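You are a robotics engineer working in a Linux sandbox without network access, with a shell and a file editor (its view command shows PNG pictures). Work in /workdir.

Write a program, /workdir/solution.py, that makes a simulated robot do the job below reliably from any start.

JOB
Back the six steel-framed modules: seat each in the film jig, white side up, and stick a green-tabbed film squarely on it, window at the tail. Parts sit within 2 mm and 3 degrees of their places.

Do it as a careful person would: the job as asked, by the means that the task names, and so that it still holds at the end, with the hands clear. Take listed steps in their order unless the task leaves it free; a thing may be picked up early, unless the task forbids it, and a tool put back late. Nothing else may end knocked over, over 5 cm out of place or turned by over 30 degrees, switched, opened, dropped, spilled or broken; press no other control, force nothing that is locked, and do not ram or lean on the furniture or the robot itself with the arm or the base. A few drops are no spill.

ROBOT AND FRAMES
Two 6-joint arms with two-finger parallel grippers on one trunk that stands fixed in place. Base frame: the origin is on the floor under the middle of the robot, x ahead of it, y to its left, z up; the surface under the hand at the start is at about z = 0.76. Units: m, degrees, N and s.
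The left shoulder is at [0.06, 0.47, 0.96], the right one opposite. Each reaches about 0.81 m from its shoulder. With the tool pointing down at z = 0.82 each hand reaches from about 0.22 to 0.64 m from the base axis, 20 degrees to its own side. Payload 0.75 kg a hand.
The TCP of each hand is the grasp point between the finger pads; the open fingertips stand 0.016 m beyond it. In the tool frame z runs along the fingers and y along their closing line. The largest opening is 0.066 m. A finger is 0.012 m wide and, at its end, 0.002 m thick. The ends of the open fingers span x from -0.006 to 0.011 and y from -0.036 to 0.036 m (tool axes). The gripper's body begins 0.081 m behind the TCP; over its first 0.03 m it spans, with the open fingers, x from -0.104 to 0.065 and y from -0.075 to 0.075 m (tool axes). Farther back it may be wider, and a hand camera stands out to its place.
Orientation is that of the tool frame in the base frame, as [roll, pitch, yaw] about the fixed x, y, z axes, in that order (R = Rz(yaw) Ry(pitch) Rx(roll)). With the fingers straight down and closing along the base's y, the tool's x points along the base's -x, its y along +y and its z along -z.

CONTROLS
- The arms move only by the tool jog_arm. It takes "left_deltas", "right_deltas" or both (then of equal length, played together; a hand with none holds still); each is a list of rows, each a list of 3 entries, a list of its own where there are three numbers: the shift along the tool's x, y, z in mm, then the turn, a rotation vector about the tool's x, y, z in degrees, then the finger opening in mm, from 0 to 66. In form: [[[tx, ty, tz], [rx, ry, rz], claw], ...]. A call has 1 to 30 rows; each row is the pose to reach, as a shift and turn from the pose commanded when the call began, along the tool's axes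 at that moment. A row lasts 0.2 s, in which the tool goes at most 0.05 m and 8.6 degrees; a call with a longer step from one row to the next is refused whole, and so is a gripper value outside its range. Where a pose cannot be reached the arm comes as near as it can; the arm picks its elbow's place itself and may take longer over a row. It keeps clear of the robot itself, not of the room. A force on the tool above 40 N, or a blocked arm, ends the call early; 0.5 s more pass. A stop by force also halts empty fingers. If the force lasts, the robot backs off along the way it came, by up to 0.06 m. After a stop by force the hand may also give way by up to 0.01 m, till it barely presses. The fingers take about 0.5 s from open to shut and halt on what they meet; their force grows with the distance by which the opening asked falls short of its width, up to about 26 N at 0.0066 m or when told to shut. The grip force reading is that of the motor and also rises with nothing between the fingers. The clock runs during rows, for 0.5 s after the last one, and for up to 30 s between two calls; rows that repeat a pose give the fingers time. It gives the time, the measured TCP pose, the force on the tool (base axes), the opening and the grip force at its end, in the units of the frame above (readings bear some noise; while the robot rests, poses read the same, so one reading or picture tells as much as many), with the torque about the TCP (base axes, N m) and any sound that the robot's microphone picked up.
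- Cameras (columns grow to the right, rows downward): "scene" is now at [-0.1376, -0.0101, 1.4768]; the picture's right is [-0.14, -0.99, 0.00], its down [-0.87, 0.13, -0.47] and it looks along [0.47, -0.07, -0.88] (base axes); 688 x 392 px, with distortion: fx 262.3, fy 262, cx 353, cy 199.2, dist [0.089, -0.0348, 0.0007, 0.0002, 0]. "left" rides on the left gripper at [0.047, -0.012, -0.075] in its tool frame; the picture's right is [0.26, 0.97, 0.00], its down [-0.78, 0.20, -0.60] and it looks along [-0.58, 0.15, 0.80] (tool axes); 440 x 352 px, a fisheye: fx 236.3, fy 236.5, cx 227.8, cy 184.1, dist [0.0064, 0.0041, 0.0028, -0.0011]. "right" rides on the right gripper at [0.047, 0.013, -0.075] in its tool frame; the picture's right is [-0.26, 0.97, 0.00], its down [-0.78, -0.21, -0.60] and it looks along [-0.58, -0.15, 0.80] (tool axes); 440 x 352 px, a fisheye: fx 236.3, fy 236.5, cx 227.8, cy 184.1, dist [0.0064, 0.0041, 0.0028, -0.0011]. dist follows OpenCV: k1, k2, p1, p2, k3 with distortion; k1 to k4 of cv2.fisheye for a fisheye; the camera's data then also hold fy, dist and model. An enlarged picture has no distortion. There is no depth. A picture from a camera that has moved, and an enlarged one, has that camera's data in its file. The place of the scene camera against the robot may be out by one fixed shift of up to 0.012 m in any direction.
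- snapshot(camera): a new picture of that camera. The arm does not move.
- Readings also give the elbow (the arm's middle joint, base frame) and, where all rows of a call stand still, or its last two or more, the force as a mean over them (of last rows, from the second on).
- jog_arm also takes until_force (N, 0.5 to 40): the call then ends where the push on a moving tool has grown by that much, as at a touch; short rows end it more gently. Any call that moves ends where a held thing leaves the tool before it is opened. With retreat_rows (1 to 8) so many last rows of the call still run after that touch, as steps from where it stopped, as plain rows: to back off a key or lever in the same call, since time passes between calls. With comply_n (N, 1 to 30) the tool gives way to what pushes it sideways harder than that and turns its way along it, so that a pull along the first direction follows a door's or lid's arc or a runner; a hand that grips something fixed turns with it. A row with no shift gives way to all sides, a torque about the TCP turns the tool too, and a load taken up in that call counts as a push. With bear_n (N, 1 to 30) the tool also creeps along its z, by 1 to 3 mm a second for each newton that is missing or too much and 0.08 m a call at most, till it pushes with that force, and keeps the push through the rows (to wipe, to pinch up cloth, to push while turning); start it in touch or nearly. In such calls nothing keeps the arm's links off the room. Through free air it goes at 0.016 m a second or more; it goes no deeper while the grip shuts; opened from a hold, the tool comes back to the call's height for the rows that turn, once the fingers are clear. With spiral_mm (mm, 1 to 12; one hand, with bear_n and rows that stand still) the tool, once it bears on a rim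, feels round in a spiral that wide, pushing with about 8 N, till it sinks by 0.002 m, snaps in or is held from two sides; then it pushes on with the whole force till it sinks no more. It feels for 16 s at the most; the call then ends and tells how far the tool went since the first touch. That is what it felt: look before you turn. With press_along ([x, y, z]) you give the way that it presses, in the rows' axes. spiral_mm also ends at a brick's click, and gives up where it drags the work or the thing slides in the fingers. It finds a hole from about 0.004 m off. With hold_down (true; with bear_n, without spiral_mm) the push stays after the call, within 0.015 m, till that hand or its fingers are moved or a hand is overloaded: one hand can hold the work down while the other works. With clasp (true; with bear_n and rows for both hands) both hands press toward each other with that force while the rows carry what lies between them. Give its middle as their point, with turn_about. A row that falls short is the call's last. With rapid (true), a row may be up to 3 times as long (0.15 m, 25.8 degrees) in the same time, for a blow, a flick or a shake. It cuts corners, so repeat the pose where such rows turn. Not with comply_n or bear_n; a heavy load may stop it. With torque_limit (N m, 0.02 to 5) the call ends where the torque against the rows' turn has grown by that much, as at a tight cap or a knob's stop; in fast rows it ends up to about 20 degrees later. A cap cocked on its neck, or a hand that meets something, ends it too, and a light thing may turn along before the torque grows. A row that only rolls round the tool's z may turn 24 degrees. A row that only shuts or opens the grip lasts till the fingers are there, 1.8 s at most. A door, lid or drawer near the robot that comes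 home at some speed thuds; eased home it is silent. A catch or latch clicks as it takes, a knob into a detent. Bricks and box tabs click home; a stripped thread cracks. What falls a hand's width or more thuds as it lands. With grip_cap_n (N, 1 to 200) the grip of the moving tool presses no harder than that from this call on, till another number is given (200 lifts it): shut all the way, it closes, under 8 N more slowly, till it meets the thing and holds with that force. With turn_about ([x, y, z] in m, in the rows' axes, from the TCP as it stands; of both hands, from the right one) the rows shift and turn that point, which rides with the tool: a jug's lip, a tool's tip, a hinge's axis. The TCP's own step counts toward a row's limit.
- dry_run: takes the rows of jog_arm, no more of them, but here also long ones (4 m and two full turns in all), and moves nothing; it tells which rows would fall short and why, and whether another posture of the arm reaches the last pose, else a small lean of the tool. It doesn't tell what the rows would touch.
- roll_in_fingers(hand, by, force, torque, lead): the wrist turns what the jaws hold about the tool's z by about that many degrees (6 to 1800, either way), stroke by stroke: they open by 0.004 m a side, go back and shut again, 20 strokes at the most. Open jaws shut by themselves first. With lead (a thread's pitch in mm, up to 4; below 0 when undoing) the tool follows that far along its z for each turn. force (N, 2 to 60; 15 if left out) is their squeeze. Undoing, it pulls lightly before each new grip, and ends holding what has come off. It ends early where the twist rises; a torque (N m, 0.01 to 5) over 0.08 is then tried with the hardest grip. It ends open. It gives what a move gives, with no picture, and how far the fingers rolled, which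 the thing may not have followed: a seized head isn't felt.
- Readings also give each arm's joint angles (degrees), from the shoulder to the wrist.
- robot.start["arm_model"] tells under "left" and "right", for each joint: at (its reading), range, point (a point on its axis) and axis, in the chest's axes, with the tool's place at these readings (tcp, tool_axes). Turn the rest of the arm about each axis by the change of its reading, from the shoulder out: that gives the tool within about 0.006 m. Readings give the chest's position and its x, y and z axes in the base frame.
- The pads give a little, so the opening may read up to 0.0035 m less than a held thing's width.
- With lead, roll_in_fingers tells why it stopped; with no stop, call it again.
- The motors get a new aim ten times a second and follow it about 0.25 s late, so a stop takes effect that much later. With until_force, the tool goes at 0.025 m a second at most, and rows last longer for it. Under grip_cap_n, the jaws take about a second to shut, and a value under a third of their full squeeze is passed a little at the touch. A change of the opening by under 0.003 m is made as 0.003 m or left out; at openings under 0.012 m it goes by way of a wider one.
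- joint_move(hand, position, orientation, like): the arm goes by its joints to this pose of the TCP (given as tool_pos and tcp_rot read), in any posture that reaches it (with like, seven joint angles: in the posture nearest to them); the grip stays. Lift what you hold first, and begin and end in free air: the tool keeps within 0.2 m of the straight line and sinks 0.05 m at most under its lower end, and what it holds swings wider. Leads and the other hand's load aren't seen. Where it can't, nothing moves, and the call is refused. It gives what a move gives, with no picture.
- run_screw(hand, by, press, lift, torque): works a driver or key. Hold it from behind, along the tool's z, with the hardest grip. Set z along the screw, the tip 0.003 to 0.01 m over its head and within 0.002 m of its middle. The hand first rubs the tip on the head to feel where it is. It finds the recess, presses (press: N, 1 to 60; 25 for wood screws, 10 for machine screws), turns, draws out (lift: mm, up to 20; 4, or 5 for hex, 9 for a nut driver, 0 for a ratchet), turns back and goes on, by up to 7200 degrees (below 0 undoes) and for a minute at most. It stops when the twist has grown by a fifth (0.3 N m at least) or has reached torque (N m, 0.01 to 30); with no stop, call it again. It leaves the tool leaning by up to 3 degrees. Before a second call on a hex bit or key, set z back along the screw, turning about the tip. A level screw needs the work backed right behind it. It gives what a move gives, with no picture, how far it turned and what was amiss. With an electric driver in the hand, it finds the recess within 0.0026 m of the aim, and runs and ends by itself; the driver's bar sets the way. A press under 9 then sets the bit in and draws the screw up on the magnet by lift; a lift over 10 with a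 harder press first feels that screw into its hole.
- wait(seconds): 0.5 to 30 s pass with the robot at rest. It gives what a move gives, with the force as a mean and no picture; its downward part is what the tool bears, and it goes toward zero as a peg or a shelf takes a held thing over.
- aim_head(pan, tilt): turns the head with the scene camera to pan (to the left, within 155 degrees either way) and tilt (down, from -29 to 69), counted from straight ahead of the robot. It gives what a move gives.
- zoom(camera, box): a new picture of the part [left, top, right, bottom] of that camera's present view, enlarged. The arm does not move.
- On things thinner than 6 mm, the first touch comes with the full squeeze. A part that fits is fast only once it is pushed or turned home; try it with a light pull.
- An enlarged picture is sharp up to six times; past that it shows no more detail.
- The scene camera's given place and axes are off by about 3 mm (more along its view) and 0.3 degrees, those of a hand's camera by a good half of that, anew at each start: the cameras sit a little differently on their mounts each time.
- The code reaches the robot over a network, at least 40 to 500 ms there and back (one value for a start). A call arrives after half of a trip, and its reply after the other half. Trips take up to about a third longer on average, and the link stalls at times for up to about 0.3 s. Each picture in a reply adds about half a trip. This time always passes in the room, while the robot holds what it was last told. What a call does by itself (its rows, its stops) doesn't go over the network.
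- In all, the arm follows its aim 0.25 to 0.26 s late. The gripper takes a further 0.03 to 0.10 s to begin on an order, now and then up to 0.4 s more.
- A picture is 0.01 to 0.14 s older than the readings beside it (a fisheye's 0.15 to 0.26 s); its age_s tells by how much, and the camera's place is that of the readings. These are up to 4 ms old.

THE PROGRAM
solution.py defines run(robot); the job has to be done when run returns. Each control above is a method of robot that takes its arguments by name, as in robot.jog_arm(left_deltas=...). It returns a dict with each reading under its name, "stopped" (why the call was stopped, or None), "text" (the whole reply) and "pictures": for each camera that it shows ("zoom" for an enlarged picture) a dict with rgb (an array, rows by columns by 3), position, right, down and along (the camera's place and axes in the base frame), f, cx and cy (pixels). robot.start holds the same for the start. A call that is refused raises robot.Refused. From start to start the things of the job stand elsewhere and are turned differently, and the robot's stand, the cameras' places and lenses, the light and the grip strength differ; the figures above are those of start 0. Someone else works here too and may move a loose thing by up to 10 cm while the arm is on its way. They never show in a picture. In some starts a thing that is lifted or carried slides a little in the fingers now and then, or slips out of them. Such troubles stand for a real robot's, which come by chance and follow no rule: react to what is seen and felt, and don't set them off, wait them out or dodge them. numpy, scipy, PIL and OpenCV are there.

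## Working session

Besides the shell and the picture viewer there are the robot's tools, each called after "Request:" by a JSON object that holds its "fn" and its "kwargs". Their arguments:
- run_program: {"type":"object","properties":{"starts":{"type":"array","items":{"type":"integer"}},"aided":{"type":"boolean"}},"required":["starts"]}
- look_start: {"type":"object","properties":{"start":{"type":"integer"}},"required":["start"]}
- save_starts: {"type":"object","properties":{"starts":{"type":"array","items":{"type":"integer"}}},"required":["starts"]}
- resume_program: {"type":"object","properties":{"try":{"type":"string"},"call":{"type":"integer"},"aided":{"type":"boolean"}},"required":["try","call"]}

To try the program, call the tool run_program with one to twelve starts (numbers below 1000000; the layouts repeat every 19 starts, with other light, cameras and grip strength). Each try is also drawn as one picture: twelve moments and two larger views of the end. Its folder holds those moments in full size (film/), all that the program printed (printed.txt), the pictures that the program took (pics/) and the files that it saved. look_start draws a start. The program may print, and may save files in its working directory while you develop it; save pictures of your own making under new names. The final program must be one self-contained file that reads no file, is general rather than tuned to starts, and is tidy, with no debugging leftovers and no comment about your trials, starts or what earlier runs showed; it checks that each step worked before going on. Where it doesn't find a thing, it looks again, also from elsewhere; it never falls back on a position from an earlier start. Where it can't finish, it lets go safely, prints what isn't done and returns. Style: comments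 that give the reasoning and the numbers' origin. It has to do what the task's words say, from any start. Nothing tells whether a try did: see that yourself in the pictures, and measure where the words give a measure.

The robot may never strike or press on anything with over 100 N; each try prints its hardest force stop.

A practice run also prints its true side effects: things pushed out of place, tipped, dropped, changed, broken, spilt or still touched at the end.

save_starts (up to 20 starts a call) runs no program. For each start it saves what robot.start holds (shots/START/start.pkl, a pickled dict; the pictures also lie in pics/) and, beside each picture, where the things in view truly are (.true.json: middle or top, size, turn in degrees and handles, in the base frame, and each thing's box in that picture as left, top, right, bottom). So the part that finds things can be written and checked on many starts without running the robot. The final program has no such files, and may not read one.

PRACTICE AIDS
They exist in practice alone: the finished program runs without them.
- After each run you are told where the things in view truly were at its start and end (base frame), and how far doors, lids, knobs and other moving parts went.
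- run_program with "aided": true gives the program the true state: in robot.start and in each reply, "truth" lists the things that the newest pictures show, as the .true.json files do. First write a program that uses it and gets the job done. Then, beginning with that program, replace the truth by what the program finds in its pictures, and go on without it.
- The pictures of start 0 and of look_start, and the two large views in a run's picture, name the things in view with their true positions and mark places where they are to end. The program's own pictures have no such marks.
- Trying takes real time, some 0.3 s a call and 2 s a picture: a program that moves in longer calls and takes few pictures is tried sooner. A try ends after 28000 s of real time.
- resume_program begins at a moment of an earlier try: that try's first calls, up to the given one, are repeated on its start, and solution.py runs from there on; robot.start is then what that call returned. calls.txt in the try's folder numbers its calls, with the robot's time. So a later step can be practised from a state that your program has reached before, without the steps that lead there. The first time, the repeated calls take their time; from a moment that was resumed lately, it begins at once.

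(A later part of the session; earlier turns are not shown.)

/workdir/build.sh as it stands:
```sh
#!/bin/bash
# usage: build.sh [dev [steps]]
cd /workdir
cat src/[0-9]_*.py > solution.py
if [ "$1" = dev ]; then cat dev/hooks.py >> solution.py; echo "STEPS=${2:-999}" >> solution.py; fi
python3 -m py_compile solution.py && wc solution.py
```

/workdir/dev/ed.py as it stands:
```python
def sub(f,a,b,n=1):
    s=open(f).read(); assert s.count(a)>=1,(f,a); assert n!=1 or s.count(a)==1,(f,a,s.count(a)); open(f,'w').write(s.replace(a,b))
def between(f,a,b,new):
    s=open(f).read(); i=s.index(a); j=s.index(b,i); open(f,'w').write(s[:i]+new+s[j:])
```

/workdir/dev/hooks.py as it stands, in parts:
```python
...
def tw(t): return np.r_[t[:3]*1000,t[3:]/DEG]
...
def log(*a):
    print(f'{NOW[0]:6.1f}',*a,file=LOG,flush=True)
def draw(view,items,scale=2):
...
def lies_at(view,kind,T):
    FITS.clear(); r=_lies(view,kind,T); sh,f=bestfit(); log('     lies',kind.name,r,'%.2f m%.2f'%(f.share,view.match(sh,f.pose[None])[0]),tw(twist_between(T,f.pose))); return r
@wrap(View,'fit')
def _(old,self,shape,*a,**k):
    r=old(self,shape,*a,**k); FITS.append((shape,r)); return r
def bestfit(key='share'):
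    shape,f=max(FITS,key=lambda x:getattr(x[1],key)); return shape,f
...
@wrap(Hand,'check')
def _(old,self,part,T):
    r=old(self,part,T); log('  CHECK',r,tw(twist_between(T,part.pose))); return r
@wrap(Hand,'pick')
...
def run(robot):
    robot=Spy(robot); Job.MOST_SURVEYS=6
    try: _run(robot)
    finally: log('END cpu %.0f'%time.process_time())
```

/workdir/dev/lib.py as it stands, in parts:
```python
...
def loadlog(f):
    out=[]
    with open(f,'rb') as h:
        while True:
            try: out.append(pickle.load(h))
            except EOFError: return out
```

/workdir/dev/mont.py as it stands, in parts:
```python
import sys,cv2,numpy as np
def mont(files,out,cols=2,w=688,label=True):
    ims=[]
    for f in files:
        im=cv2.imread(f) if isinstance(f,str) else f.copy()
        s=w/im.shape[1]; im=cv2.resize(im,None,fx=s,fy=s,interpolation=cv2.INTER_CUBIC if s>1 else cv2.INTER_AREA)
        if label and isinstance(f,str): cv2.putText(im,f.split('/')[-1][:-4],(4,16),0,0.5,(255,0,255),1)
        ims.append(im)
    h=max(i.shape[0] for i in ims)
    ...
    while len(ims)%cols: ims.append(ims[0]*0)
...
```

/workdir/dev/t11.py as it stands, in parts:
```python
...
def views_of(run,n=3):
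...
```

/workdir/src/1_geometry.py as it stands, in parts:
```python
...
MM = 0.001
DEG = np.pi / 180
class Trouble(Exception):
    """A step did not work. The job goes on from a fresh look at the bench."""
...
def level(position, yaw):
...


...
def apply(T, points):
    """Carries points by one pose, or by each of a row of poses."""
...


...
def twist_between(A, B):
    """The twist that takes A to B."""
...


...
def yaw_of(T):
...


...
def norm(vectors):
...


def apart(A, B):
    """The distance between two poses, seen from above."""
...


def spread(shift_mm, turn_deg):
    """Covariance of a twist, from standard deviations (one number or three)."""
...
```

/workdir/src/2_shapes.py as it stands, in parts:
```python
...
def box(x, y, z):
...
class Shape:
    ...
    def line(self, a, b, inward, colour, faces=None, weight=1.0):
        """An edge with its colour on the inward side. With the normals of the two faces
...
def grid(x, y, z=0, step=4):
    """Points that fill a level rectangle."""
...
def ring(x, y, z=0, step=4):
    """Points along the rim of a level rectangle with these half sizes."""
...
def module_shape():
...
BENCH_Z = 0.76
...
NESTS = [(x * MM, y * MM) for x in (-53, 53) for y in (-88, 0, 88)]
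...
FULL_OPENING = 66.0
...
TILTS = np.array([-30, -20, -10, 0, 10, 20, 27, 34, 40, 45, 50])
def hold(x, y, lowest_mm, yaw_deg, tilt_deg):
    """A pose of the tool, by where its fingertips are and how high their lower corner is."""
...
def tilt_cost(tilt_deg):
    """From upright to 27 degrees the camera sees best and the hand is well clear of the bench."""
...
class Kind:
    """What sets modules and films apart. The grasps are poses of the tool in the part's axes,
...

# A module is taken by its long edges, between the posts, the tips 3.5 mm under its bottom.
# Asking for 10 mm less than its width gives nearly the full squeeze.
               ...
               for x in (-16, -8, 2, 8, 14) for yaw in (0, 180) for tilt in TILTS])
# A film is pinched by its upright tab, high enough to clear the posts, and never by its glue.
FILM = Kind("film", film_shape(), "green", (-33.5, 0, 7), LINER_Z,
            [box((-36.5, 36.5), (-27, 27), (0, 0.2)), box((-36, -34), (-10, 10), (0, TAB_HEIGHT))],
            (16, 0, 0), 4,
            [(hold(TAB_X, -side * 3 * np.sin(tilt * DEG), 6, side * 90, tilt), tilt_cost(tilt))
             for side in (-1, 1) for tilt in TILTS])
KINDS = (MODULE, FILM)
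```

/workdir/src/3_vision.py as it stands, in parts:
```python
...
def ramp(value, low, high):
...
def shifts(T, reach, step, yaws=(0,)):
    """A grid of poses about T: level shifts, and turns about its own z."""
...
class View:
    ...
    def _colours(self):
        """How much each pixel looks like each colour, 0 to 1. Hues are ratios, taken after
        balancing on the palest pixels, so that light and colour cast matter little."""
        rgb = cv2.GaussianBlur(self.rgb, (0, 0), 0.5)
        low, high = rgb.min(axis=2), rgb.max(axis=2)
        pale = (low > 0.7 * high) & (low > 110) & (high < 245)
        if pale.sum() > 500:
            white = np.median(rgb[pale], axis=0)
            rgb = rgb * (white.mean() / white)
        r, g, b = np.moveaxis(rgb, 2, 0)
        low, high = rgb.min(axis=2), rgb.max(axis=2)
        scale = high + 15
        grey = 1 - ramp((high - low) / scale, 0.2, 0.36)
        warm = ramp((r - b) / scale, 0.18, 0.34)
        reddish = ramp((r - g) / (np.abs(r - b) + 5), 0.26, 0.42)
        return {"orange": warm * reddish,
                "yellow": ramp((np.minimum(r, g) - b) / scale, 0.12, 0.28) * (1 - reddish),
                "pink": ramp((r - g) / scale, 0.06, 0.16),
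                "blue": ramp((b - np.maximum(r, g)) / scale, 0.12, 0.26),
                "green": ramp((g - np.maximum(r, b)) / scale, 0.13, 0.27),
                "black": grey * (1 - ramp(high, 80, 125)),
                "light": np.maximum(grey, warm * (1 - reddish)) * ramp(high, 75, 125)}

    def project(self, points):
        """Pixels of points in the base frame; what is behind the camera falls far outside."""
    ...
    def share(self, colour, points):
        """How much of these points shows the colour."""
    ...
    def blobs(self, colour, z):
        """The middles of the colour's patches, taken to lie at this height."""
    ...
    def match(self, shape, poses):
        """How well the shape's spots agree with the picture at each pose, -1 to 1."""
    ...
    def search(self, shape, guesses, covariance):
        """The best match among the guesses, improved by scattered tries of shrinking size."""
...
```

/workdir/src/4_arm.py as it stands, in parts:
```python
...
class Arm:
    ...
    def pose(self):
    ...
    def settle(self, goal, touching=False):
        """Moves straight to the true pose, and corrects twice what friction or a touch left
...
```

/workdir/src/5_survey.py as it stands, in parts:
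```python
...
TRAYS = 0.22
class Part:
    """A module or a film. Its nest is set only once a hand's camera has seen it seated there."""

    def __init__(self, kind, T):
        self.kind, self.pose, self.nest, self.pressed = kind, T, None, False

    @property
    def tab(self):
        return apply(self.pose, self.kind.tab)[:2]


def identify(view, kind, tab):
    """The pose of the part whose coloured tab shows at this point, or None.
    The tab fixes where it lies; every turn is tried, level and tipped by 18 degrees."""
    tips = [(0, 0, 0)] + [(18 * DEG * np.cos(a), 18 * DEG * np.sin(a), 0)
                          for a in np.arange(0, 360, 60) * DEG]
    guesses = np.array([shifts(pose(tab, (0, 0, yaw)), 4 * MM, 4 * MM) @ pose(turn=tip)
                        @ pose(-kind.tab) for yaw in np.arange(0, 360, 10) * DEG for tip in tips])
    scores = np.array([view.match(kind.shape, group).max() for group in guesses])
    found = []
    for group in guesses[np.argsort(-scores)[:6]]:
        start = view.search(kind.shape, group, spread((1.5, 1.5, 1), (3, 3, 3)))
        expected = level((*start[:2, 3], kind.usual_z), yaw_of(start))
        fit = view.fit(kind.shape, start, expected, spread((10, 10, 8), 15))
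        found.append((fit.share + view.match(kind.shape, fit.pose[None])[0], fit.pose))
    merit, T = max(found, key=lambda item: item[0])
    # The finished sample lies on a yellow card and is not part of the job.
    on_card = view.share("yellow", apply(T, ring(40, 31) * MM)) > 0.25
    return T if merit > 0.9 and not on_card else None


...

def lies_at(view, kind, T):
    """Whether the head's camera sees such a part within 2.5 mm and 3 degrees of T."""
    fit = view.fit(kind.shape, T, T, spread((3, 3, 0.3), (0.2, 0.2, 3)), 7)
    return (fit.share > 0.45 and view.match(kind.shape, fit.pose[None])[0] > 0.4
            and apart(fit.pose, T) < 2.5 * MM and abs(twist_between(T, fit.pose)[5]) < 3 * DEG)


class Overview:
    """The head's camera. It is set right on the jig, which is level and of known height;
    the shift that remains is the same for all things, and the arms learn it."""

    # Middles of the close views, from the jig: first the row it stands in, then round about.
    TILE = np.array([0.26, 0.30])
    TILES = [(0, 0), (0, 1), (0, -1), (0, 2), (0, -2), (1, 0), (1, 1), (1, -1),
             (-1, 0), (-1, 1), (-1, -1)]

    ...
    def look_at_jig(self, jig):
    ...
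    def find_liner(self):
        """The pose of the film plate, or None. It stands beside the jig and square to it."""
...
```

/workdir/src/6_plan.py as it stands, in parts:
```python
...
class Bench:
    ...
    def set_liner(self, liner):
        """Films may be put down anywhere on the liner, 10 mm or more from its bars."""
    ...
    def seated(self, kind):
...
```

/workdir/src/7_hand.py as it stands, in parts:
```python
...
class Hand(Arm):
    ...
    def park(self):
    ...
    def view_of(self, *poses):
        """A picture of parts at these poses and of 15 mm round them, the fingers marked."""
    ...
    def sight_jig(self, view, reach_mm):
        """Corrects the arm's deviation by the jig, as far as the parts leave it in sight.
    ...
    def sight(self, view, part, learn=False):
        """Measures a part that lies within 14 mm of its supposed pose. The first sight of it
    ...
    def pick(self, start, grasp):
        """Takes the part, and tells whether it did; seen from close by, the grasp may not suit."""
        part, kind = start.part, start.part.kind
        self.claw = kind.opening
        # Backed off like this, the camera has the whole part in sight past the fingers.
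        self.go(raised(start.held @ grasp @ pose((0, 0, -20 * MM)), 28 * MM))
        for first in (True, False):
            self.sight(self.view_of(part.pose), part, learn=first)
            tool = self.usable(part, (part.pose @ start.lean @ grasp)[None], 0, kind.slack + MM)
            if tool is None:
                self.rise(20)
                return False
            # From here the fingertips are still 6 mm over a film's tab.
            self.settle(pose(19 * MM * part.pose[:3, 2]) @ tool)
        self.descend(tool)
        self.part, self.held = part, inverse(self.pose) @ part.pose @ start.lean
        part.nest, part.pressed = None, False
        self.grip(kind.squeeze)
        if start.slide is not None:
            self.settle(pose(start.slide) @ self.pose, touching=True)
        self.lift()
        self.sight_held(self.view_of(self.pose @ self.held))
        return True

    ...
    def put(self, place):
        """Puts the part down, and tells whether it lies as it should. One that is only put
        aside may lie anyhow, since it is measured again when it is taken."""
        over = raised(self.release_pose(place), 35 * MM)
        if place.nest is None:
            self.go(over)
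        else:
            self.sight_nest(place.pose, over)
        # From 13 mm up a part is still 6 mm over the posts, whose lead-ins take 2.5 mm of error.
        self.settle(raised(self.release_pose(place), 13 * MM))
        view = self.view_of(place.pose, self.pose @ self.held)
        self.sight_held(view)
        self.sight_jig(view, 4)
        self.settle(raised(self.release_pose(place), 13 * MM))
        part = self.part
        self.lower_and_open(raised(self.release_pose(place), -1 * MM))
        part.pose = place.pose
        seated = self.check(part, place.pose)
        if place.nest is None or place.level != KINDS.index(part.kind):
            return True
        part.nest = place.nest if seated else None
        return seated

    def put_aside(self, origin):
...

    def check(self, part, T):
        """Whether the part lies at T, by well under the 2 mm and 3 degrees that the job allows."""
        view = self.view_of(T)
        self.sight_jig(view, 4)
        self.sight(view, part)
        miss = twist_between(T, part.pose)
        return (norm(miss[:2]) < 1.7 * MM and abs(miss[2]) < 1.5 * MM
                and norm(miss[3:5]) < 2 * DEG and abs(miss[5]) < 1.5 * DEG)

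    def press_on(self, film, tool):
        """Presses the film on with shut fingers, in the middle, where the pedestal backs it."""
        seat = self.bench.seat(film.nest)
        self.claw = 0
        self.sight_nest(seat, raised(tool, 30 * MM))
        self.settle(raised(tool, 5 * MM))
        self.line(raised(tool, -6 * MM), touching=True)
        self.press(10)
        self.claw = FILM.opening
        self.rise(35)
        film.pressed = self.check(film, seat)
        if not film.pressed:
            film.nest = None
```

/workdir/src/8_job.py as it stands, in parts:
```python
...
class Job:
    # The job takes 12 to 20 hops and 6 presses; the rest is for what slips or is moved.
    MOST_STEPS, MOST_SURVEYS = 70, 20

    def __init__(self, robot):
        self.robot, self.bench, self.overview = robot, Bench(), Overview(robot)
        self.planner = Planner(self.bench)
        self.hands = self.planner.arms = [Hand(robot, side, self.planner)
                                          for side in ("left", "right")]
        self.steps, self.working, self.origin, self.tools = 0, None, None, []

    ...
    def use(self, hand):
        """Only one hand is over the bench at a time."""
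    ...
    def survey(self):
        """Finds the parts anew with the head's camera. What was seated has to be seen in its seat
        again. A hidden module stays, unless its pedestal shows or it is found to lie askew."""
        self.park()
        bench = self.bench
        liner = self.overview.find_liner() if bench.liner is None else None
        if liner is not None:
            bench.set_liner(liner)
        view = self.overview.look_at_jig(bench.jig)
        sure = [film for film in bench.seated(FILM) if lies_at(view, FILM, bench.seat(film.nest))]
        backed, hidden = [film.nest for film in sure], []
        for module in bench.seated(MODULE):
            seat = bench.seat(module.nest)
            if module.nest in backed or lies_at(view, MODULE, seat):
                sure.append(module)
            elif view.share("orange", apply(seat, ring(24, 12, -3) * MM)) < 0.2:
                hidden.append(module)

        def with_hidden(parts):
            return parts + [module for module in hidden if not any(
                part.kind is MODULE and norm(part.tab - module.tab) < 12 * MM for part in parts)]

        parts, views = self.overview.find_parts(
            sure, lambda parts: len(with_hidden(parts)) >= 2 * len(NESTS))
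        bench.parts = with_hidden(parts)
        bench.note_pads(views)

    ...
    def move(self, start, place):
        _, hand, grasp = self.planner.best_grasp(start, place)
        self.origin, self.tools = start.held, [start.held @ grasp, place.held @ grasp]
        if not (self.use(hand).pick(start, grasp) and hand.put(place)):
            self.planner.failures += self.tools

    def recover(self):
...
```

```bash
cd /workdir && awk '$1>=418 && $1<=470' runs/027_start7/log.txt | cut -c1-190 | head -42; echo; awk '$1>=827 && $1<=888' runs/027_start7/log.txt | cut -c1-190 | head -34
```

```text
 418.5       line   [-0.2 -0.1  1.1] turn 0.6 F [ 4.4 -5.7 -5.6]
 418.5     jig True 0.86 1402 tip moved [ 0.2  0.2 -0.3] [ 0.1 -0.2  0. ] o071
 418.5     sight module 0.65 1083 m0.88 off [ 0.1  0.1 -1.9 -0.4  2.7  0.4] now [453.5  11.3 783.1  -0.4   2.7   0.4] tip moved [0. 0. 0.] o072
 418.5   CHECK False [ 0.1  0.1 -1.9 -0.4  2.7  0.4]
 418.5  pick left module [453.5  11.3 783.1  -0.4   2.7   0.4] tilt -20 x 2  
 431.5       travel left [ 448.4   11.5  841.8 -179.6   17.3 -179.4] [-0.9 -0.6  0.2] q [-52.5  27.7  40.6  11.1  67.2 -59.5]
 431.5     sight module 0.70 1100 m0.75 off [-1.4 -0.4  1.2  1.3 -2.5 -0.3] now [452.5  11.  784.    0.8   0.4   0.2] tip moved [ 0.4  0.2 -0.5] o073
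 434.0       line   [-0.  -0.2  2.3] turn 0.4 F [-0.5  2.1  3.2]
 434.0     sight module 0.72 1030 m0.75 off [-0.1 -0.2 -0.3 -0.2 -0.2 -0. ] now [452.4  10.8 783.6   0.6   0.2   0.1] tip moved [0. 0. 0.] o074
 437.2       line T [-0.7 -0.4 -0.1] turn 1.0 F [-5.5  7.   2.1]
 439.3       grip 45 53.7 29.5 F [-8.8 11.8  2.2]
 441.6       line T [ 0.2 -1.2 -0.2] turn 0.5 F [  9.1 -10.6  -4.6]
 443.2       line   [-0.3  0.3 -1.4] turn 0.2 F [  9.1 -11.1  -4.2]
 443.2     held 0.68 746 m0.71 w 53.7 29.7 slip [ 0.  -0.5  0.7 -0.6 -0.2 -0.2] 
 443.2  put 0 0 [453.4  11.2 785.    0.    0.    0. ]
 445.5       travel left [453.2  11.  830.9 178.7  19.  179.8] [-0.6  0.3 -2.3] q [-52.8  25.5  39.3  13.5  66.9 -60.6]
 445.5     held 0.67 806 m0.61 w 53.7 29.6 slip [ 0.8  0.8 -1.2 -0.6 -0.6 -0.3] 
 445.5     jig True 0.86 1447 tip moved [ 1.3 -0.3  1.1] [-0.1  0.1  0.1] o075
 447.9       line   [ 1.3 -0.4  1.3] turn 0.4 F [0.6 0.6 2.2]
 447.9     held 0.69 762 m0.69 w 53.7 29.5 slip [-0.7 -0.9  1.2  0.7  0.5  0.3] 
 447.9     jig True 0.81 1683 tip moved [ 0.3  0.1 -0.3] [-0.1 -0.   0. ] o076
 450.9       line T [ 0.3 -0.6  1.5] turn 0.5 F [  8.2 -10.6   2.9]
 452.8       grip 66.0 65.9 0.6 F [  8.3 -11.2  -2.2]
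 455.1       line T [ -1.2   0.1 -10.7] turn 1.0 F [  9.3 -12.7 -14.5]
 457.1    STOP stopped in row 6 (left hand): the force on the tool passed its limit at 42 N (the readings are from after the stop); the commanded pose is now the measured one DRY every row i
 457.1 TROUBLE <run_path>.Trouble: stopped in row 6 (left hand): the force on the tool passed its limit at 42 N (the readings are from after the stop); the commanded pose is now the measured
 459.2       line   [ 3.1 -3.9 16.3] turn 2.2 F [ 12.1 -16.3  -2.3]
 468.3       travel left [ 299.2  454.  1030.3  176.2    0.1  177.4] [5.1 1.6 6. ] q [ -3.6 101.  105.7  -0.8  83.9  -3.2]
 469.3      lies film True 0.84 m0.90 [ 1.3  1.   0.   0.1 -0.  -0.1]
 469.3      lies module True 0.63 m0.58 [-0.   0.4 -0.   0.  -0.  -0.2]
 469.3      lies module True 0.73 m0.59 [ 0.7 -0.1 -0.   0.   0.  -0.2]
 469.3 SURVEY 12 (0, 0, 2, 0, 1, 1) spots [12, 48] cpu 2.5 jig [506.3  99.2 782.    0.    0.    0. ] tall [array([ 778.2, -337.7,  845. ]), array([675.1, 253.6, 845. ])]
 469.3       module [457.   99.5 783.    0.7  -3.2  -0.4]
 469.3       module [455.7  11.1 782.4   1.2  -0.    0. ]
 469.3       module [436.4 471.  776.6   0.7   0.5  -5. ]
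 469.3       film [614.  -53.1 775.7   0.3   0.9  47.9]
 469.3       film [ 558.5 -172.5  773.8    0.1    0.1    0.1]
 469.3       film [ 558.4 -235.5  774.1    0.2    0.1    0.1]
 469.3       film [ 464.3 -264.2  775.4    0.1   -0.8   92.4]
 469.3       film [ 469.9 -172.5  774.5    0.2    0.3    0. ]
 469.3  pick left module [455.7  11.1 782.4   1.2  -0.    0. ] tilt 10 x 2  

 827.0  pick right film [613.  -54.3 787.    0.3 -17.1  47.8] tilt 10 x -35 slide [-70.6 -70.8] lean
 836.1       travel right [ 575.4  -81.7  844.6 -162.7   -9.2  -45.1] [-0.4 -0.2 -0.6] q [ 38.7  21.5  28.5  -6.2  64.4 -89. ]
 836.1     sight film 0.65 720 m0.73 off [ 0.9 -3.2 -1.7  0.5  0.1 -0. ] now [615.9 -53.9 774.6   0.8   1.   47.9] tip moved [-1.   0.6  0.6] o127
 838.5       line   [-0.9 -0.7 -0.7] turn 0.5 F [-15.8 -11.7   0.5]
 838.5     sight film 0.63 644 m0.61 off [ 0.4  0.1  0.6  0.2 -0.1  0. ] now [616.1 -53.5 775.2   1.    0.9  48. ] tip moved [0. 0. 0.] o128
 841.6       line T [-0.4 -0.2 -1.9] turn 0.5 F [2.3 2.7 2.2]
 843.7       grip 0 1.0 33.1 F [11.2 10.3  4. ]
 852.6       line T [1.1 6.8 8.1] turn 1.6 F [10.   9.1  0.1]
 854.7       line T [0.9 6.2 7.9] turn 1.1 F [-7.4 -5.8  7.9]
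 856.8       line T [0.9 5.9 7.8] turn 0.8 F [-7.  -4.4  8.1]
 856.8 TROUBLE <run_path>.Trouble: the right hand does not get to its place
 858.8       line   [-0.5  0.6 -1.7] turn 0.7 F [ 4.   3.5 -4.8]
 862.5       travel right [ 522.5 -150.2  819.8  179.7  -10.5    0.3] [ 0.2  1.  -0.6] q [  36.5   33.1   54.3   -5.8   60.2 -134.3]
 865.6       line T [2.1 1.7 8.5] turn 0.3 F [-10.2  -7.1  11.8]
 867.6       line T [2.2 1.7 8.1] turn 0.5 F [5.2 4.3 8.4]
 869.5       line T [2.1 1.9 7.5] turn 0.3 F [-5.8 -4.4 11.8]
 871.4       grip 16 16.0 0.0 F [-5.8 -4.5  0.6]
 873.4       line T [-0.7 -0.7 -2.8] turn 0.2 F [ 4.2  3.3 -5.7]
 875.5       line   [-0.6 -0.3 -1.2] turn 0.4 F [11.4  8.6 -3.1]
 886.2       travel right [ 299.6 -454.6 1027.  -178.3   -0.7 -173.9] [-0.4  0.9  1.5] q [  5.  101.2 106.7  -0.   84.2   4.8]
 887.2      lies film True 0.84 m0.90 [ 1.3  1.   0.   0.1  0.  -0.1]
 887.2      lies film True 0.77 m0.92 [ 1.5 -0.1 -0.  -0.  -0.  -0. ]
 887.2      lies film True 0.77 m0.93 [ 0.1  0.6 -0.1 -0.   0.   0.3]
 887.2      lies film True 0.80 m0.93 [-0.   1.1 -0.  -0.1  0.1  0.1]
 887.2      lies module True 0.62 m0.54 [-0.   0.4 -0.   0.  -0.  -0.2]
 887.2 SURVEY 12 (2, 2, 2, 0, 1, 2) spots [12, 48] cpu 1.8 jig [506.3  99.2 782.    0.    0.    0. ] tall [array([ 778.2, -337.7,  845. ]), array([675.1, 253.6, 845. ])]
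 887.2       module [436.4 470.9 776.6   0.7   0.5  -5. ]
 887.2       film [ 534.5 -113.1  771.1   -0.4   -0.4   90.4]
 887.2       film [ 464.7 -264.4  775.1    0.1   -0.8   92.3]
 887.2  pick right film [ 464.7 -264.4  775.1    0.1   -0.8   92.3] tilt 34 x -35  
```

```bash
cd /workdir && cat > /tmp/a.py <<'E'
import sys; sys.path.insert(0,'/workdir/dev')
from lib import *
for j in loadlog('runs/027_start7/jogs.pkl'):
    side,q0,c0,cs,q1,part,lags,touch,F,t=j
    if 436<t<461 : print(t,len(cs),part,'cmd',cs[-1]/DEG,'q',q1/DEG,'lag',(cs[-1]-q1)/DEG,F)
E
python3 /tmp/a.py; awk '$2>=449 && $2<=460' runs/027_start7/calls.txt
```

```text
437.2 10 None cmd [-52.81  23.05  39.85  14.65  63.16 -62.03] q [-53.04  22.89  40.84  14.62  62.81 -62.05] lag [ 0.23  0.17 -0.99  0.03  0.35  0.02] [-5.5, 7.0, 2.1]
439.3 5 module cmd [-52.81  23.05  39.85  14.65  63.16 -62.03] q [-52.99  22.55  40.17  14.57  63.56 -62.2 ] lag [ 0.18  0.51 -0.31  0.08 -0.4   0.17] [-8.8, 11.8, 2.2]
441.6 7 module cmd [-53.16  25.97  39.57  14.6   64.69 -61.84] q [-53.04  23.62  40.    14.45  64.37 -62.11] lag [-0.12  2.35 -0.43  0.15  0.32  0.27] [9.1, -10.6, -4.6]
443.2 4 module cmd [-53.24  27.34  39.41  14.48  65.65 -61.64] q [-53.12  24.89  39.85  14.49  65.67 -61.87] lag [-0.12  2.45 -0.44 -0.01 -0.02  0.24] [9.1, -11.1, -4.2]
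445.5 5 module cmd [-52.71  26.06  39.07  13.76  66.85 -60.75] q [-52.79  25.52  39.32  13.54  66.9  -60.65] lag [ 0.08  0.54 -0.26  0.21 -0.05 -0.1 ] [1.5, -2.6, 3.8]
447.9 5 module cmd [-53.22  23.94  38.79  14.32  65.53 -61.81] q [-52.96  23.75  39.48  14.03  65.27 -61.42] lag [-0.26  0.19 -0.69  0.29  0.26 -0.39] [0.6, 0.6, 2.2]
450.9 8 module cmd [-52.58  25.09  42.48  14.07  61.07 -62.39] q [-52.79  23.65  42.23  14.05  61.54 -62.07] lag [ 0.21  1.44  0.25  0.02 -0.47 -0.32] [8.2, -10.6, 2.9]
452.8 5 module cmd [-52.58  25.09  42.48  14.07  61.07 -62.39] q [-52.77  23.81  43.25  14.11  60.83 -62.56] lag [ 0.2   1.27 -0.77 -0.04  0.25  0.17] [8.3, -11.2, -2.2]
455.1 7 None cmd [-52.96  27.26  42.66  14.16  61.97 -62.2 ] q [-52.89  23.79  42.91  14.09  61.55 -63.46] lag [-0.08  3.46 -0.25  0.07  0.42  1.26] [9.3, -12.7, -14.5]
459.2 6 None cmd [-53.28  29.08  42.3   14.06  64.48 -65.14] q [-53.12  28.1   42.36  14.07  64.55 -64.67] lag [-0.16  0.98 -0.06 -0.01 -0.07 -0.46] [12.1, -16.3, -2.3]
373 450.9 s jog_arm
374 451.1 s dry_run
375 452.8 s jog_arm
376 453.0 s dry_run
377 455.1 s jog_arm
378 455.3 s dry_run
379 457.1 s jog_arm
380 457.3 s dry_run
381 459.2 s jog_arm
382 459.4 s dry_run
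```

View /workdir/runs/027_start7/o076_jig.jpg

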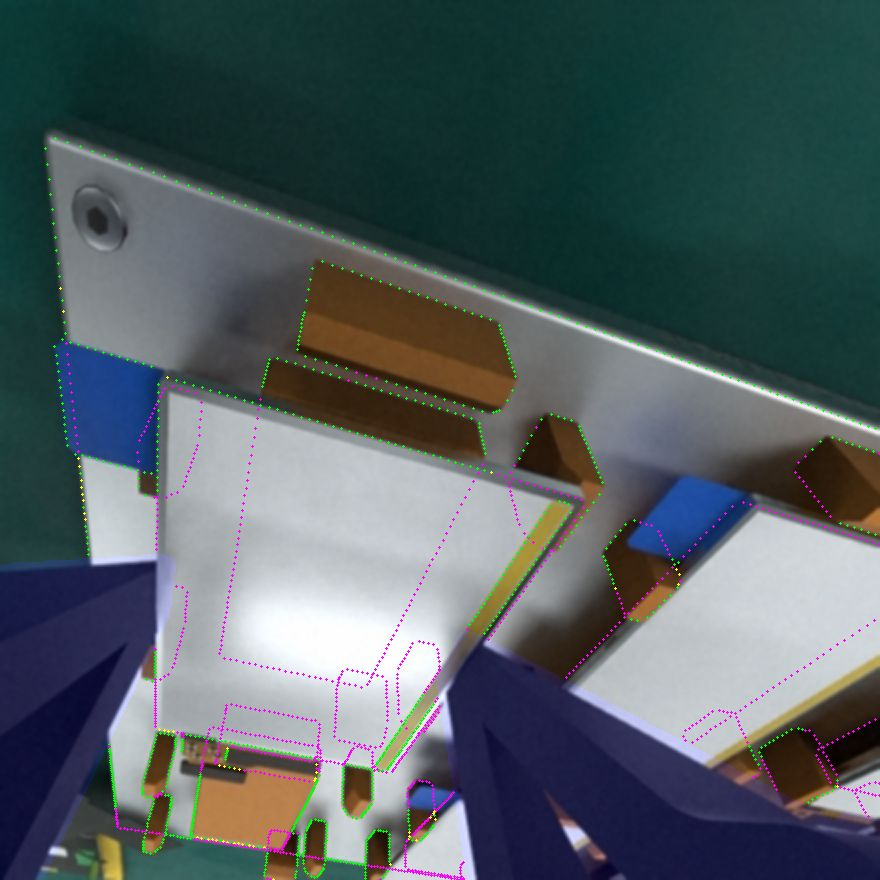

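```bash
cd /workdir && python3 - <<'E'
import sys; sys.path.insert(0,'dev')
from ed import *
# colours
sub('src/3_vision.py','''        reddish = ramp((r - g) / (np.abs(r - b) + 5), 0.26, 0.42)
        return {"orange": warm * reddish,
                "yellow": ramp((np.minimum(r, g) - b) / scale, 0.12, 0.28) * (1 - reddish),
''','''        hue = (r - g) / (np.abs(r - b) + 5)
        reddish = ramp(hue, 0.26, 0.42)
        # Glare washes the modules' yellow stripe out to a third of its strength.
        return {"orange": warm * reddish,
                "yellow": ramp((np.minimum(r, g) - b) / scale, 0.08, 0.18) * ramp(hue, 0.44, 0.3),
''')
sub('src/5_survey.py',"merit > 0.9","merit > 0.75")
between('src/5_survey.py','def lies_at','class Overview','''def lies_at(view, kind, T):
    """Whether the head's camera sees such a part within 2.2 mm and 2 degrees of T.
    One that hangs on a post is tipped by 3 degrees or more."""
    play = spread((3, 3, 0.3), 3)
    fit = max((view.fit(kind.shape, start, T, play, 7)
               for start in (T, view.search(kind.shape, T[None], spread(2, 3)))),
              key=lambda fit: fit.share)
    return (fit.share > 0.5 and view.match(kind.shape, fit.pose[None])[0] > 0.4
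            and apart(fit.pose, T) < 2.2 * MM and norm(twist_between(T, fit.pose)[3:]) < 2 * DEG)


''')
sub('src/5_survey.py','''    """A module or a film. Its nest is set only once a hand's camera has seen it seated there."""

    def __init__(self, kind, T):
        self.kind, self.pose, self.nest, self.pressed = kind, T, None, False
''','''    """A module or a film. Its nest is set only once a camera has seen it seated there."""

    def __init__(self, kind, T, nest=None):
        self.kind, self.pose, self.nest, self.pressed = kind, T, nest, False
''')
# grasps
between('src/2_shapes.py','# A module is taken by its long edges','# A film is pinched','''def module_grasps():
    """By the long edges, the tips 3.5 mm under the module's bottom. The best place is where the
    tilted finger passes midway between the posts; others add reach, short of the blue tab."""
    grasps = []
    for yaw, tilt, aside in itertools.product((0, 180), TILTS, (6, 0, -6, -12, -22)):
        x = 4.5 - 0.2 * tilt * np.cos(yaw * DEG) + aside
        if x > -17:
            grasps.append((hold(x, 0, -6.5, yaw, tilt), tilt_cost(tilt) + abs(aside) / 6))
    return grasps


# Asking for 10 mm less than a module's width gives nearly the full squeeze.
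MODULE = Kind("module", module_shape(), "blue", (-29.5, -34, -2.7), BENCH_Z + 20 * MM,
              [box((-37, 37), (-27.5, 27.5), (-3, 0)), box((-37, -22), (-40, -27), (-3, -2)),
               box((37, 57), (-22, 10), (-3, -1))], (FULL_OPENING, 55, 45), 2.5, module_grasps())
''')
# hand
sub('src/7_hand.py','''            self.settle(pose(start.slide) @ self.pose, touching=True)
''','''            drawn = pose(start.slide) @ self.pose
            for _ in range(2):
                self.line(drawn, touching=True)
''')
sub('src/7_hand.py','''        """Puts the part down, and tells whether it lies as it should. One that is only put
        aside may lie anyhow, since it is measured again when it is taken."""''','''        """Puts the part down. One that is only put aside may lie anyhow, since it is measured
        again when it is taken."""''')
sub('src/7_hand.py','''        seated = self.check(part, place.pose)
        if place.nest is None or place.level != KINDS.index(part.kind):
            return True
        part.nest = place.nest if seated else None
        return seated
''','''        self.sight_at(part)
        if place.nest is not None and place.level == KINDS.index(part.kind):
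            self.check(part, place.nest)
''')
between('src/7_hand.py','    def check(self, part, T):','    def press_on','''    def sight_at(self, part):
        view = self.view_of(part.pose)
        self.sight_jig(view, 4)
        self.sight(view, part)

    def check(self, part, nest):
        """A part counts as seated if it lies well within the 2 mm and 3 degrees allowed."""
        miss = twist_between(self.bench.seat(nest), part.pose)
        if (norm(miss[:2]) > 1.7 * MM or miss[2] > 1.5 * MM or norm(miss[3:5]) > 2.5 * DEG
                or abs(miss[5]) > 1.5 * DEG):
            raise Trouble(f"the {part.kind.name} in nest {nest + 1} does not seem to be seated")
        part.nest = nest

''')
sub('src/7_hand.py','''        film.pressed = self.check(film, seat)
        if not film.pressed:
            film.nest = None
''','''        film.pressed = True
        self.sight_at(film)
        self.check(film, film.nest)
''')
sub('src/8_job.py','''        if not (self.use(hand).pick(start, grasp) and hand.put(place)):
            self.planner.failures += self.tools
''','''        if self.use(hand).pick(start, grasp):
            hand.put(place)
        else:
            self.planner.failures += self.tools
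''')
between('src/8_job.py','        """Finds the parts anew with','        def with_hidden','''        """Finds the parts anew with the head's camera, which also has the last word on what is
        seated. A hidden module stays, unless its pedestal shows or it is found to lie askew."""
        self.park()
        bench, sure, hidden = self.bench, [], []
        liner = self.overview.find_liner() if bench.liner is None else None
        if liner is not None:
            bench.set_liner(liner)
        view = self.overview.look_at_jig(bench.jig)
        for nest in range(len(NESTS)):
            seat = bench.seat(nest)
            known = {part.kind: part for part in bench.parts if part.nest == nest}
            module, film = (known.get(kind, Part(kind, seat, nest)) for kind in KINDS)
            if MODULE in known and lies_at(view, FILM, seat):
                sure += [module, film]
            elif lies_at(view, MODULE, seat):
                sure.append(module)
            elif MODULE in known and view.share("orange", apply(seat, ring(24, 12, -3) * MM)) < 0.2:
                hidden.append(module)

''')
sub('src/8_job.py','MOST_STEPS, MOST_SURVEYS = 70, 20','MOST_STEPS, MOST_SURVEYS = 70, 30')
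sub('dev/hooks.py','''def _(old,self,part,T):
    r=old(self,part,T); log('  CHECK',r,tw(twist_between(T,part.pose))); return r''','''def _(old,self,part,nest):
    m=tw(twist_between(self.bench.seat(nest),part.pose))
    try: old(self,part,nest)
    except Trouble: log('  CHECK',False,m); raise
    log('  CHECK',True,m)''')
sub('dev/hooks.py',"sh,f=bestfit(); log('     lies',kind.name,r,'%.2f m%.2f'%(f.share,view.match(sh,f.pose[None])[0]),tw(twist_between(T,f.pose))); return r","sh,f=bestfit()\n    if f.share>.3: log('     lies',kind.name,r,'%.2f m%.2f'%(f.share,view.match(sh,f.pose[None])[0]),tw(twist_between(T,f.pose)))\n    return r")
sub('dev/hooks.py',"Job.MOST_SURVEYS=6","Job.MOST_SURVEYS=12")
E
cat > dev/t12.py <<'E'
import sys; sys.path.insert(0,'/workdir/dev')
from t11 import *
import lib
def merits(view,kind,tab):
    tips = [(0, 0, 0)] + [(18 * DEG * np.cos(a), 18 * DEG * np.sin(a), 0) for a in np.arange(0, 360, 60) * DEG]
    guesses = np.array([shifts(pose(tab, (0, 0, yaw)), 4 * MM, 4 * MM) @ pose(turn=tip) @ pose(-kind.tab) for yaw in np.arange(0, 360, 10) * DEG for tip in tips])
    scores = np.array([view.match(kind.shape, group).max() for group in guesses]); found=[]
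    for group in guesses[np.argsort(-scores)[:6]]:
        start = view.search(kind.shape, group, spread((1.5, 1.5, 1), (3, 3, 3)))
        fit = view.fit(kind.shape, start, level((*start[:2, 3], kind.usual_z), yaw_of(start)), spread((10, 10, 8), 15))
        found.append((fit.share+view.match(kind.shape, fit.pose[None])[0], fit.pose))
    m,T=max(found,key=lambda x:x[0]); return m,T,view.share("yellow", apply(T, ring(40, 31) * MM))
for run in sys.argv[1:]:
    try: o,vs=views_of(run)
    except Exception as e: print(run,repr(e)); continue
    for kind in KINDS:
        r=[merits(v,kind,tab) for v in vs for tab in v.blobs(kind.colour,kind.usual_z+kind.tab[2]) if tab[0]<o.jig[0,3]+TRAYS]
        print(run,kind.name,' '.join('%.2f'%m+('c%.2f'%c if c>.05 else '') for m,T,c in sorted(r,key=lambda x:-x[0])))
E
python3 dev/t12.py 027_start2 027_start15 027_start7 027_start12 026_start0 026_start3
```

```text
027_start2 module 1.78 1.72 1.58 1.58 1.58 1.57 1.32 1.32 1.31 1.04c0.56 1.00c0.55 0.18 0.18 0.06
027_start2 film 1.81 1.81 1.80 1.79 1.79 1.78 1.75 1.66c0.85 1.61c0.84 1.60 1.55 1.38
027_start15 module 1.97 1.84 1.84 1.84 1.78 1.41 1.39 1.16 0.91c0.56 0.89c0.50 0.81
027_start15 film 1.82 1.82 1.81 1.80 1.80 1.79 1.78 1.76 1.67c0.85 1.55c0.84 1.51 1.38
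027_start7 module 1.93 1.91 1.88 1.88 1.82 1.75 1.74 1.68 1.66 1.53 0.75c0.42 0.75c0.20
027_start7 film 1.81 1.80 1.80 1.80 1.72c0.80 1.54c0.80 1.40 1.39 1.31 1.19c0.14 1.18c0.14
027_start12 module 1.96 1.92 1.76 1.68 1.62 1.61 1.60 1.54 1.04c0.56 1.02c0.55
027_start12 film 1.80 1.80 1.80 1.80 1.72 1.66c0.84 1.63 1.62c0.84 1.49 1.48 1.46
026_start0 module 1.97 1.96 1.95 1.93 1.86 1.85 1.84 1.84 1.47 0.88c0.60 0.77c0.62
026_start0 film 1.81 1.80 1.80 1.78 1.65c0.84 1.64c0.85 1.63 1.62 1.61 1.54 1.25c0.11 1.24c0.11
026_start3 module 1.96 1.96 1.89 1.88 1.86 1.86 1.85 1.84 1.84 1.79 0.92 0.92 0.85c0.43 0.80c0.39
026_start3 film 1.83 1.82 1.80 1.79 1.55 1.47 1.44c0.84 1.42 1.40 1.37c0.83 1.25 0.89
```

```bash
cd /workdir && cat > /tmp/a.py <<'E'
import sys; sys.argv=['x']; sys.path.insert(0,'/workdir/dev')
from t12 import *
ims=[]
for run in ['027_start15','027_start7','026_start3']:
    o,vs=views_of(run)
    for kind in KINDS:
        for v in vs:
            for tab in v.blobs(kind.colour,kind.usual_z+kind.tab[2]):
                if tab[0]>o.jig[0,3]+TRAYS: continue
                m,T,c=merits(v,kind,tab)
                if m<1.2 and (c<.3):
                    im=draw(v,[(kind.shape,T)]); u=(v.project(tab[None])[0]*2).astype(int); im=cv2.copyMakeBorder(im,150,150,150,150,0)[u[1]:u[1]+300,u[0]:u[0]+300].copy()
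                    cv2.putText(im,'%s %.2f'%(run[4:],m),(5,20),0,.6,(0,0,255),2); ims.append(im)
while len(ims)%5: ims.append(ims[0]*0)
cv2.imwrite('/tmp/m.png',np.vstack([np.hstack(ims[i:i+5]) for i in range(0,len(ims),5)]))
E
python3 /tmp/a.py
```

```text
(no output)
```

View /tmp/m.png

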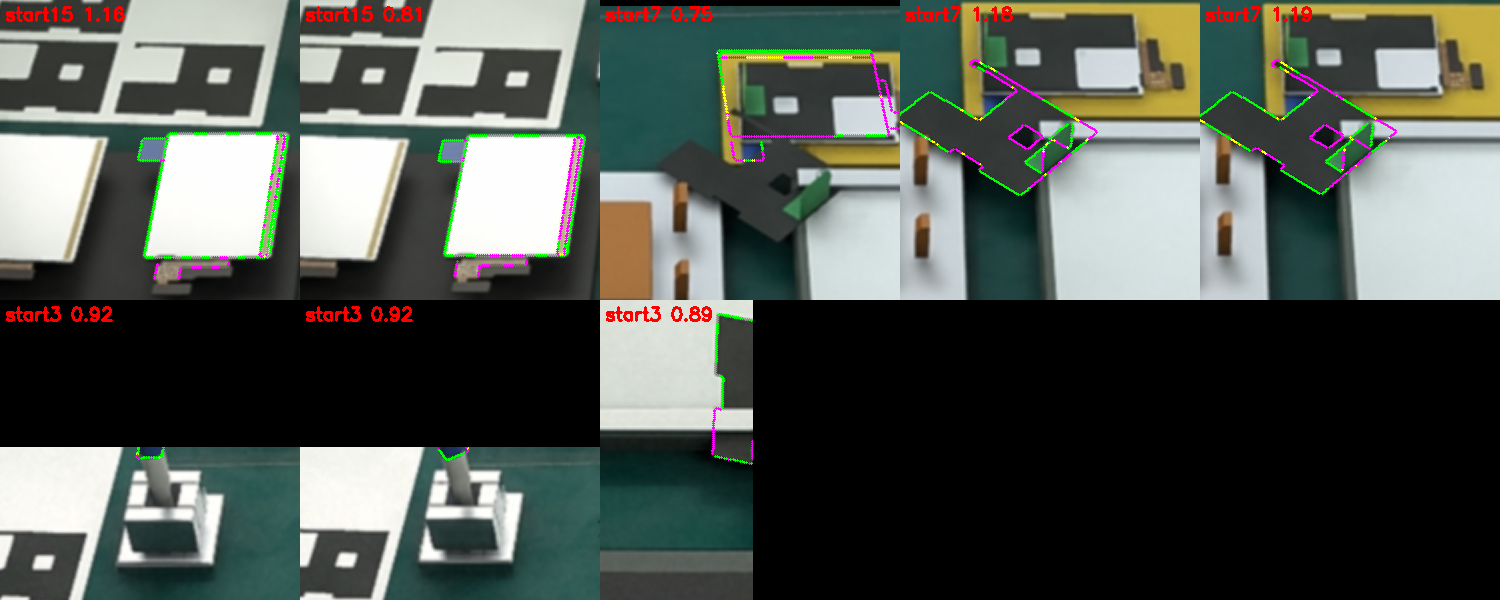

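```bash
cd /workdir && python3 - <<'E'
import sys; sys.path.insert(0,'dev')
from ed import *
between('src/3_vision.py','        hue = (r - g)','                "pink"','''        orange = warm * ramp((r - g) / (np.abs(r - b) + 5), 0.26, 0.42)
        # Glare washes the modules' yellow stripe out to a third of its strength.
        return {"orange": orange,
                "yellow": ramp((np.minimum(r, g) - b) / scale, 0.07, 0.16) * (1 - ramp(orange, 0.2, 0.6)),
''')
sub('src/3_vision.py','np.maximum(grey, warm * (1 - reddish))','np.maximum(grey, warm - orange)')
sub('dev/t12.py','ring(40, 31) * MM','np.array(grid((-50,60),(-45,45)))*MM')
E
python3 dev/t12.py 027_start2 027_start15 027_start7 027_start12 026_start0 026_start3; cat > /tmp/a.py <<'E'
import sys; sys.argv=['x']; sys.path.insert(0,'/workdir/dev')
from t12 import *
ims=[]
for run in ['027_start15','027_start2','026_start0']:
    o,vs=views_of(run); ims.append(np.hstack([v.colours['yellow'] for v in vs[:2]]))
cv2.imwrite('/tmp/m.png',cv2.resize((np.vstack([i[:380,:1370] for i in ims])*255).astype(np.uint8),None,fx=.7,fy=.7,interpolation=cv2.INTER_AREA))
E
python3 /tmp/a.py
```

```text
027_start2 module 1.77 1.72 1.59 1.59 1.55 1.55 1.40 1.39 1.38 1.04c0.37 1.03c0.38 0.18 0.18 0.06
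027_start2 film 1.81 1.81 1.80 1.79 1.79 1.78 1.75 1.66c0.43 1.61c0.44 1.60 1.55 1.38
027_start15 module 1.97 1.85 1.83 1.81 1.78 1.67 1.41 1.35 1.14 0.91c0.40 0.89c0.40
027_start15 film 1.82 1.82 1.81 1.80 1.80 1.79 1.78 1.76 1.67c0.45 1.55c0.46 1.51 1.38
027_start7 module 1.93 1.89 1.87 1.87 1.82 1.75 1.72 1.68 1.67 1.53 0.75c0.35 0.75c0.31
027_start7 film 1.81 1.80 1.80 1.80 1.72c0.38 1.54c0.40 1.40 1.39 1.31 1.19c0.12 1.18c0.12
027_start12 module 1.95 1.89 1.75 1.67 1.61 1.60 1.59 1.55 1.04c0.37 1.02c0.37
027_start12 film 1.80 1.80 1.80 1.80 1.72 1.66c0.46 1.63 1.62c0.43 1.49 1.48 1.46
026_start0 module 1.97 1.96 1.95 1.93 1.84 1.84 1.84 1.83 1.47 0.87c0.41 0.78c0.38
026_start0 film 1.81 1.80 1.80 1.78 1.65c0.43 1.64c0.48 1.63 1.62 1.61 1.54 1.25c0.11 1.24c0.11
026_start3 module 1.96 1.96 1.90 1.89 1.85 1.85 1.84 1.84 1.84 1.79 0.92 0.92 0.85c0.31 0.81c0.33
026_start3 film 1.83 1.82 1.80 1.79 1.55 1.47 1.44c0.46 1.42 1.40 1.37c0.45 1.25 0.89
```

View /tmp/m.png

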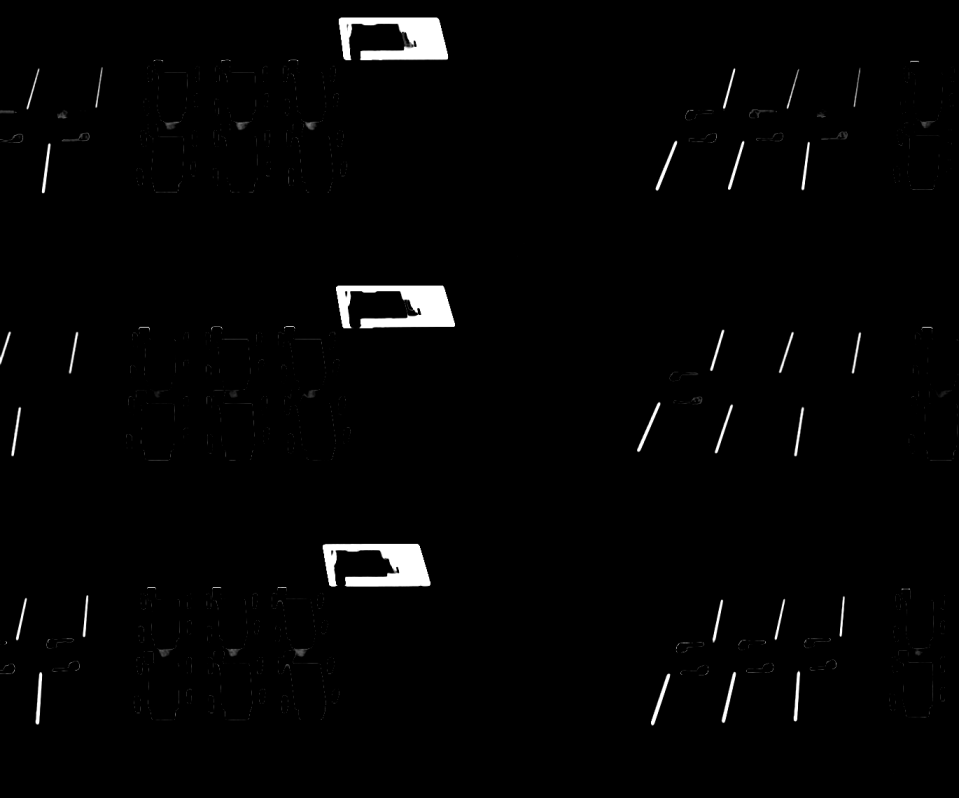

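```bash
cd /workdir && python3 - <<'E'
import sys; sys.path.insert(0,'dev')
from ed import *
sub('src/5_survey.py','''view.share("yellow", apply(T, ring(40, 31) * MM)) > 0.25''','''view.share("yellow", apply(T, np.array(grid((-50, 60), (-45, 45))) * MM)) > 0.24''')
sub('src/5_survey.py',"merit > 0.75","merit > 0.85")
E
(python3 dev/t3.py -10,0 12 2 7 1 16 > /tmp/o1 & python3 dev/t3.py 0,0 12 11 13 14 8 > /tmp/o2; wait; cat /tmp/o1 /tmp/o2); ./build.sh dev
```

```text
12 12 12 hops 18 11s m>5L40x12 m>4~20L45x8+4r1 m>2L-10x7 m>sL0x5 m>1L34x11 m1>0R34x11 m>sL10x2 m>1L34x11 m1>3R40x12 f>1bR27+2 f>5L40 m>sL0x5 m>1L34x11 f>3R40 f>2R45 f>0R0 [0,-60 c3]f>4~12R40+1r2 [53,-129 c6]f>1R20
2 12 12 hops 19 10s m>1~10L40x7r3 m1>0R27x10 m>5~5L45x8r1 m>2L20x8 m>sL10x2 m>1~10L40x7r3 m1>3R27x10 m>sL-10x2 m>1~10L40x7r3 m1>4~5R45x14+2r3 f>1bR20+2 f>5L50r0 m>sL20x1 m>1~10L45x8+1r3 f>4R45r2 f>3R27 f>2R34 f>1R10 f>0R0
7 12 12 hops 15 12s m>4L20x8 m>2L10x2 m>5L10x7 m>1L0x5 [-21,21 c1]f>2L20 m>0L-10x0 f>sR10 f>4L45 f>1R34 f>0R20 ~18[-70,-70 c29]f>sR20r3 m>sL10x2 m>3L45x1+6r4 f>5L40r2 f>3R40r4
1 12 12 hops 16 14s m>5L27x10 m>2L10x7 m2>1R10x7 m>2L10x7 m2>4R20x8 m>2L10x7 m2>0R10x7 m>2L10x7 m2>3R10x7 m>2L0x5 f>3R10 f>1R20 f>5R20 f>4R20 [17,17 c1]f>0R34 [-31,-31 c2]f>2R20
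16 12 12 hops 17 19s m>5L40x12 m>2L10x7 m2>3R20x8 m>2L10x7 m2>1R20x8 m>2L10x7 m2>4R20x8 m>2L10x7 f>5R27 f>4R20 [-54,0 c2]f>1R10 m2>0R10x7 m>sL20x1 m>2L20x8 [-23,-9 c1]f>2R20 [45,-45 c2]f>0R10 [-25,0 c4]f>3R10
12 12 12 hops 18 12s m>5L40x12 m>4~20L45x8+4r4 m>2L0x5 m>sL10x2 m>1L34x11 m1>0R34x11 m>sL0x5 m>1L34x11 m1>3R40x12 f>1bR27+2 f>5L34 m>sL10x2 m>1L34x11 f>2R45 f>4~8R45r3 f>0R0 [0,-60 c3]f>3R34 [55,-22 c2]f>1R10
11 12 12 hops 12 12s m>3L40x12 m>5L0x5 m>2L10x2 m>4L10x7 m>1L10x2 m>0L10x7 f>3R27 f>5L27 f>4R45r2 f>2L45r2 [13,-32 c1]f>1R27 [-27,11 c1]f>0R10
13 12 12 hops 13 11s m>4L10x7 m>3L40x12 m>5L10x7 m>1L10x2 m>2L10x2 m>0L10x7 f>0R10 f>3R27 [-27,11 c1]f>1R27 [-55,22 c2]f>2L20 f>sR20 f>5L34 [0,-54 c2]f>4R45r2
14 12 12 hops 13 14s m>4L20x8 m4>3R20x8 m>1L10x2 m>0L-20x8 m>2L20x1 m>4L20x8 m>5L10x2 f>4R10 f>0R20 f>5R27 [-41,-17 c2]f>3R10 [55,-22 c2]f>1R10 [0,-60 c2]f>2R20
8 12 12 hops 12 13s m>5L10x2 m>3L45x20+5r6 m>1L10x2 m>4L10x7 m>2L20x1 m>0L10x7 f>0R10 [-30,0 c1]f>5L40 [17,-17 c1]f>2R27 [-35,0 c1]f>3R10 [13,5 c1]f>1R10 [15,-36 c3]f>4R27
 1955 11548 96647 solution.py
```

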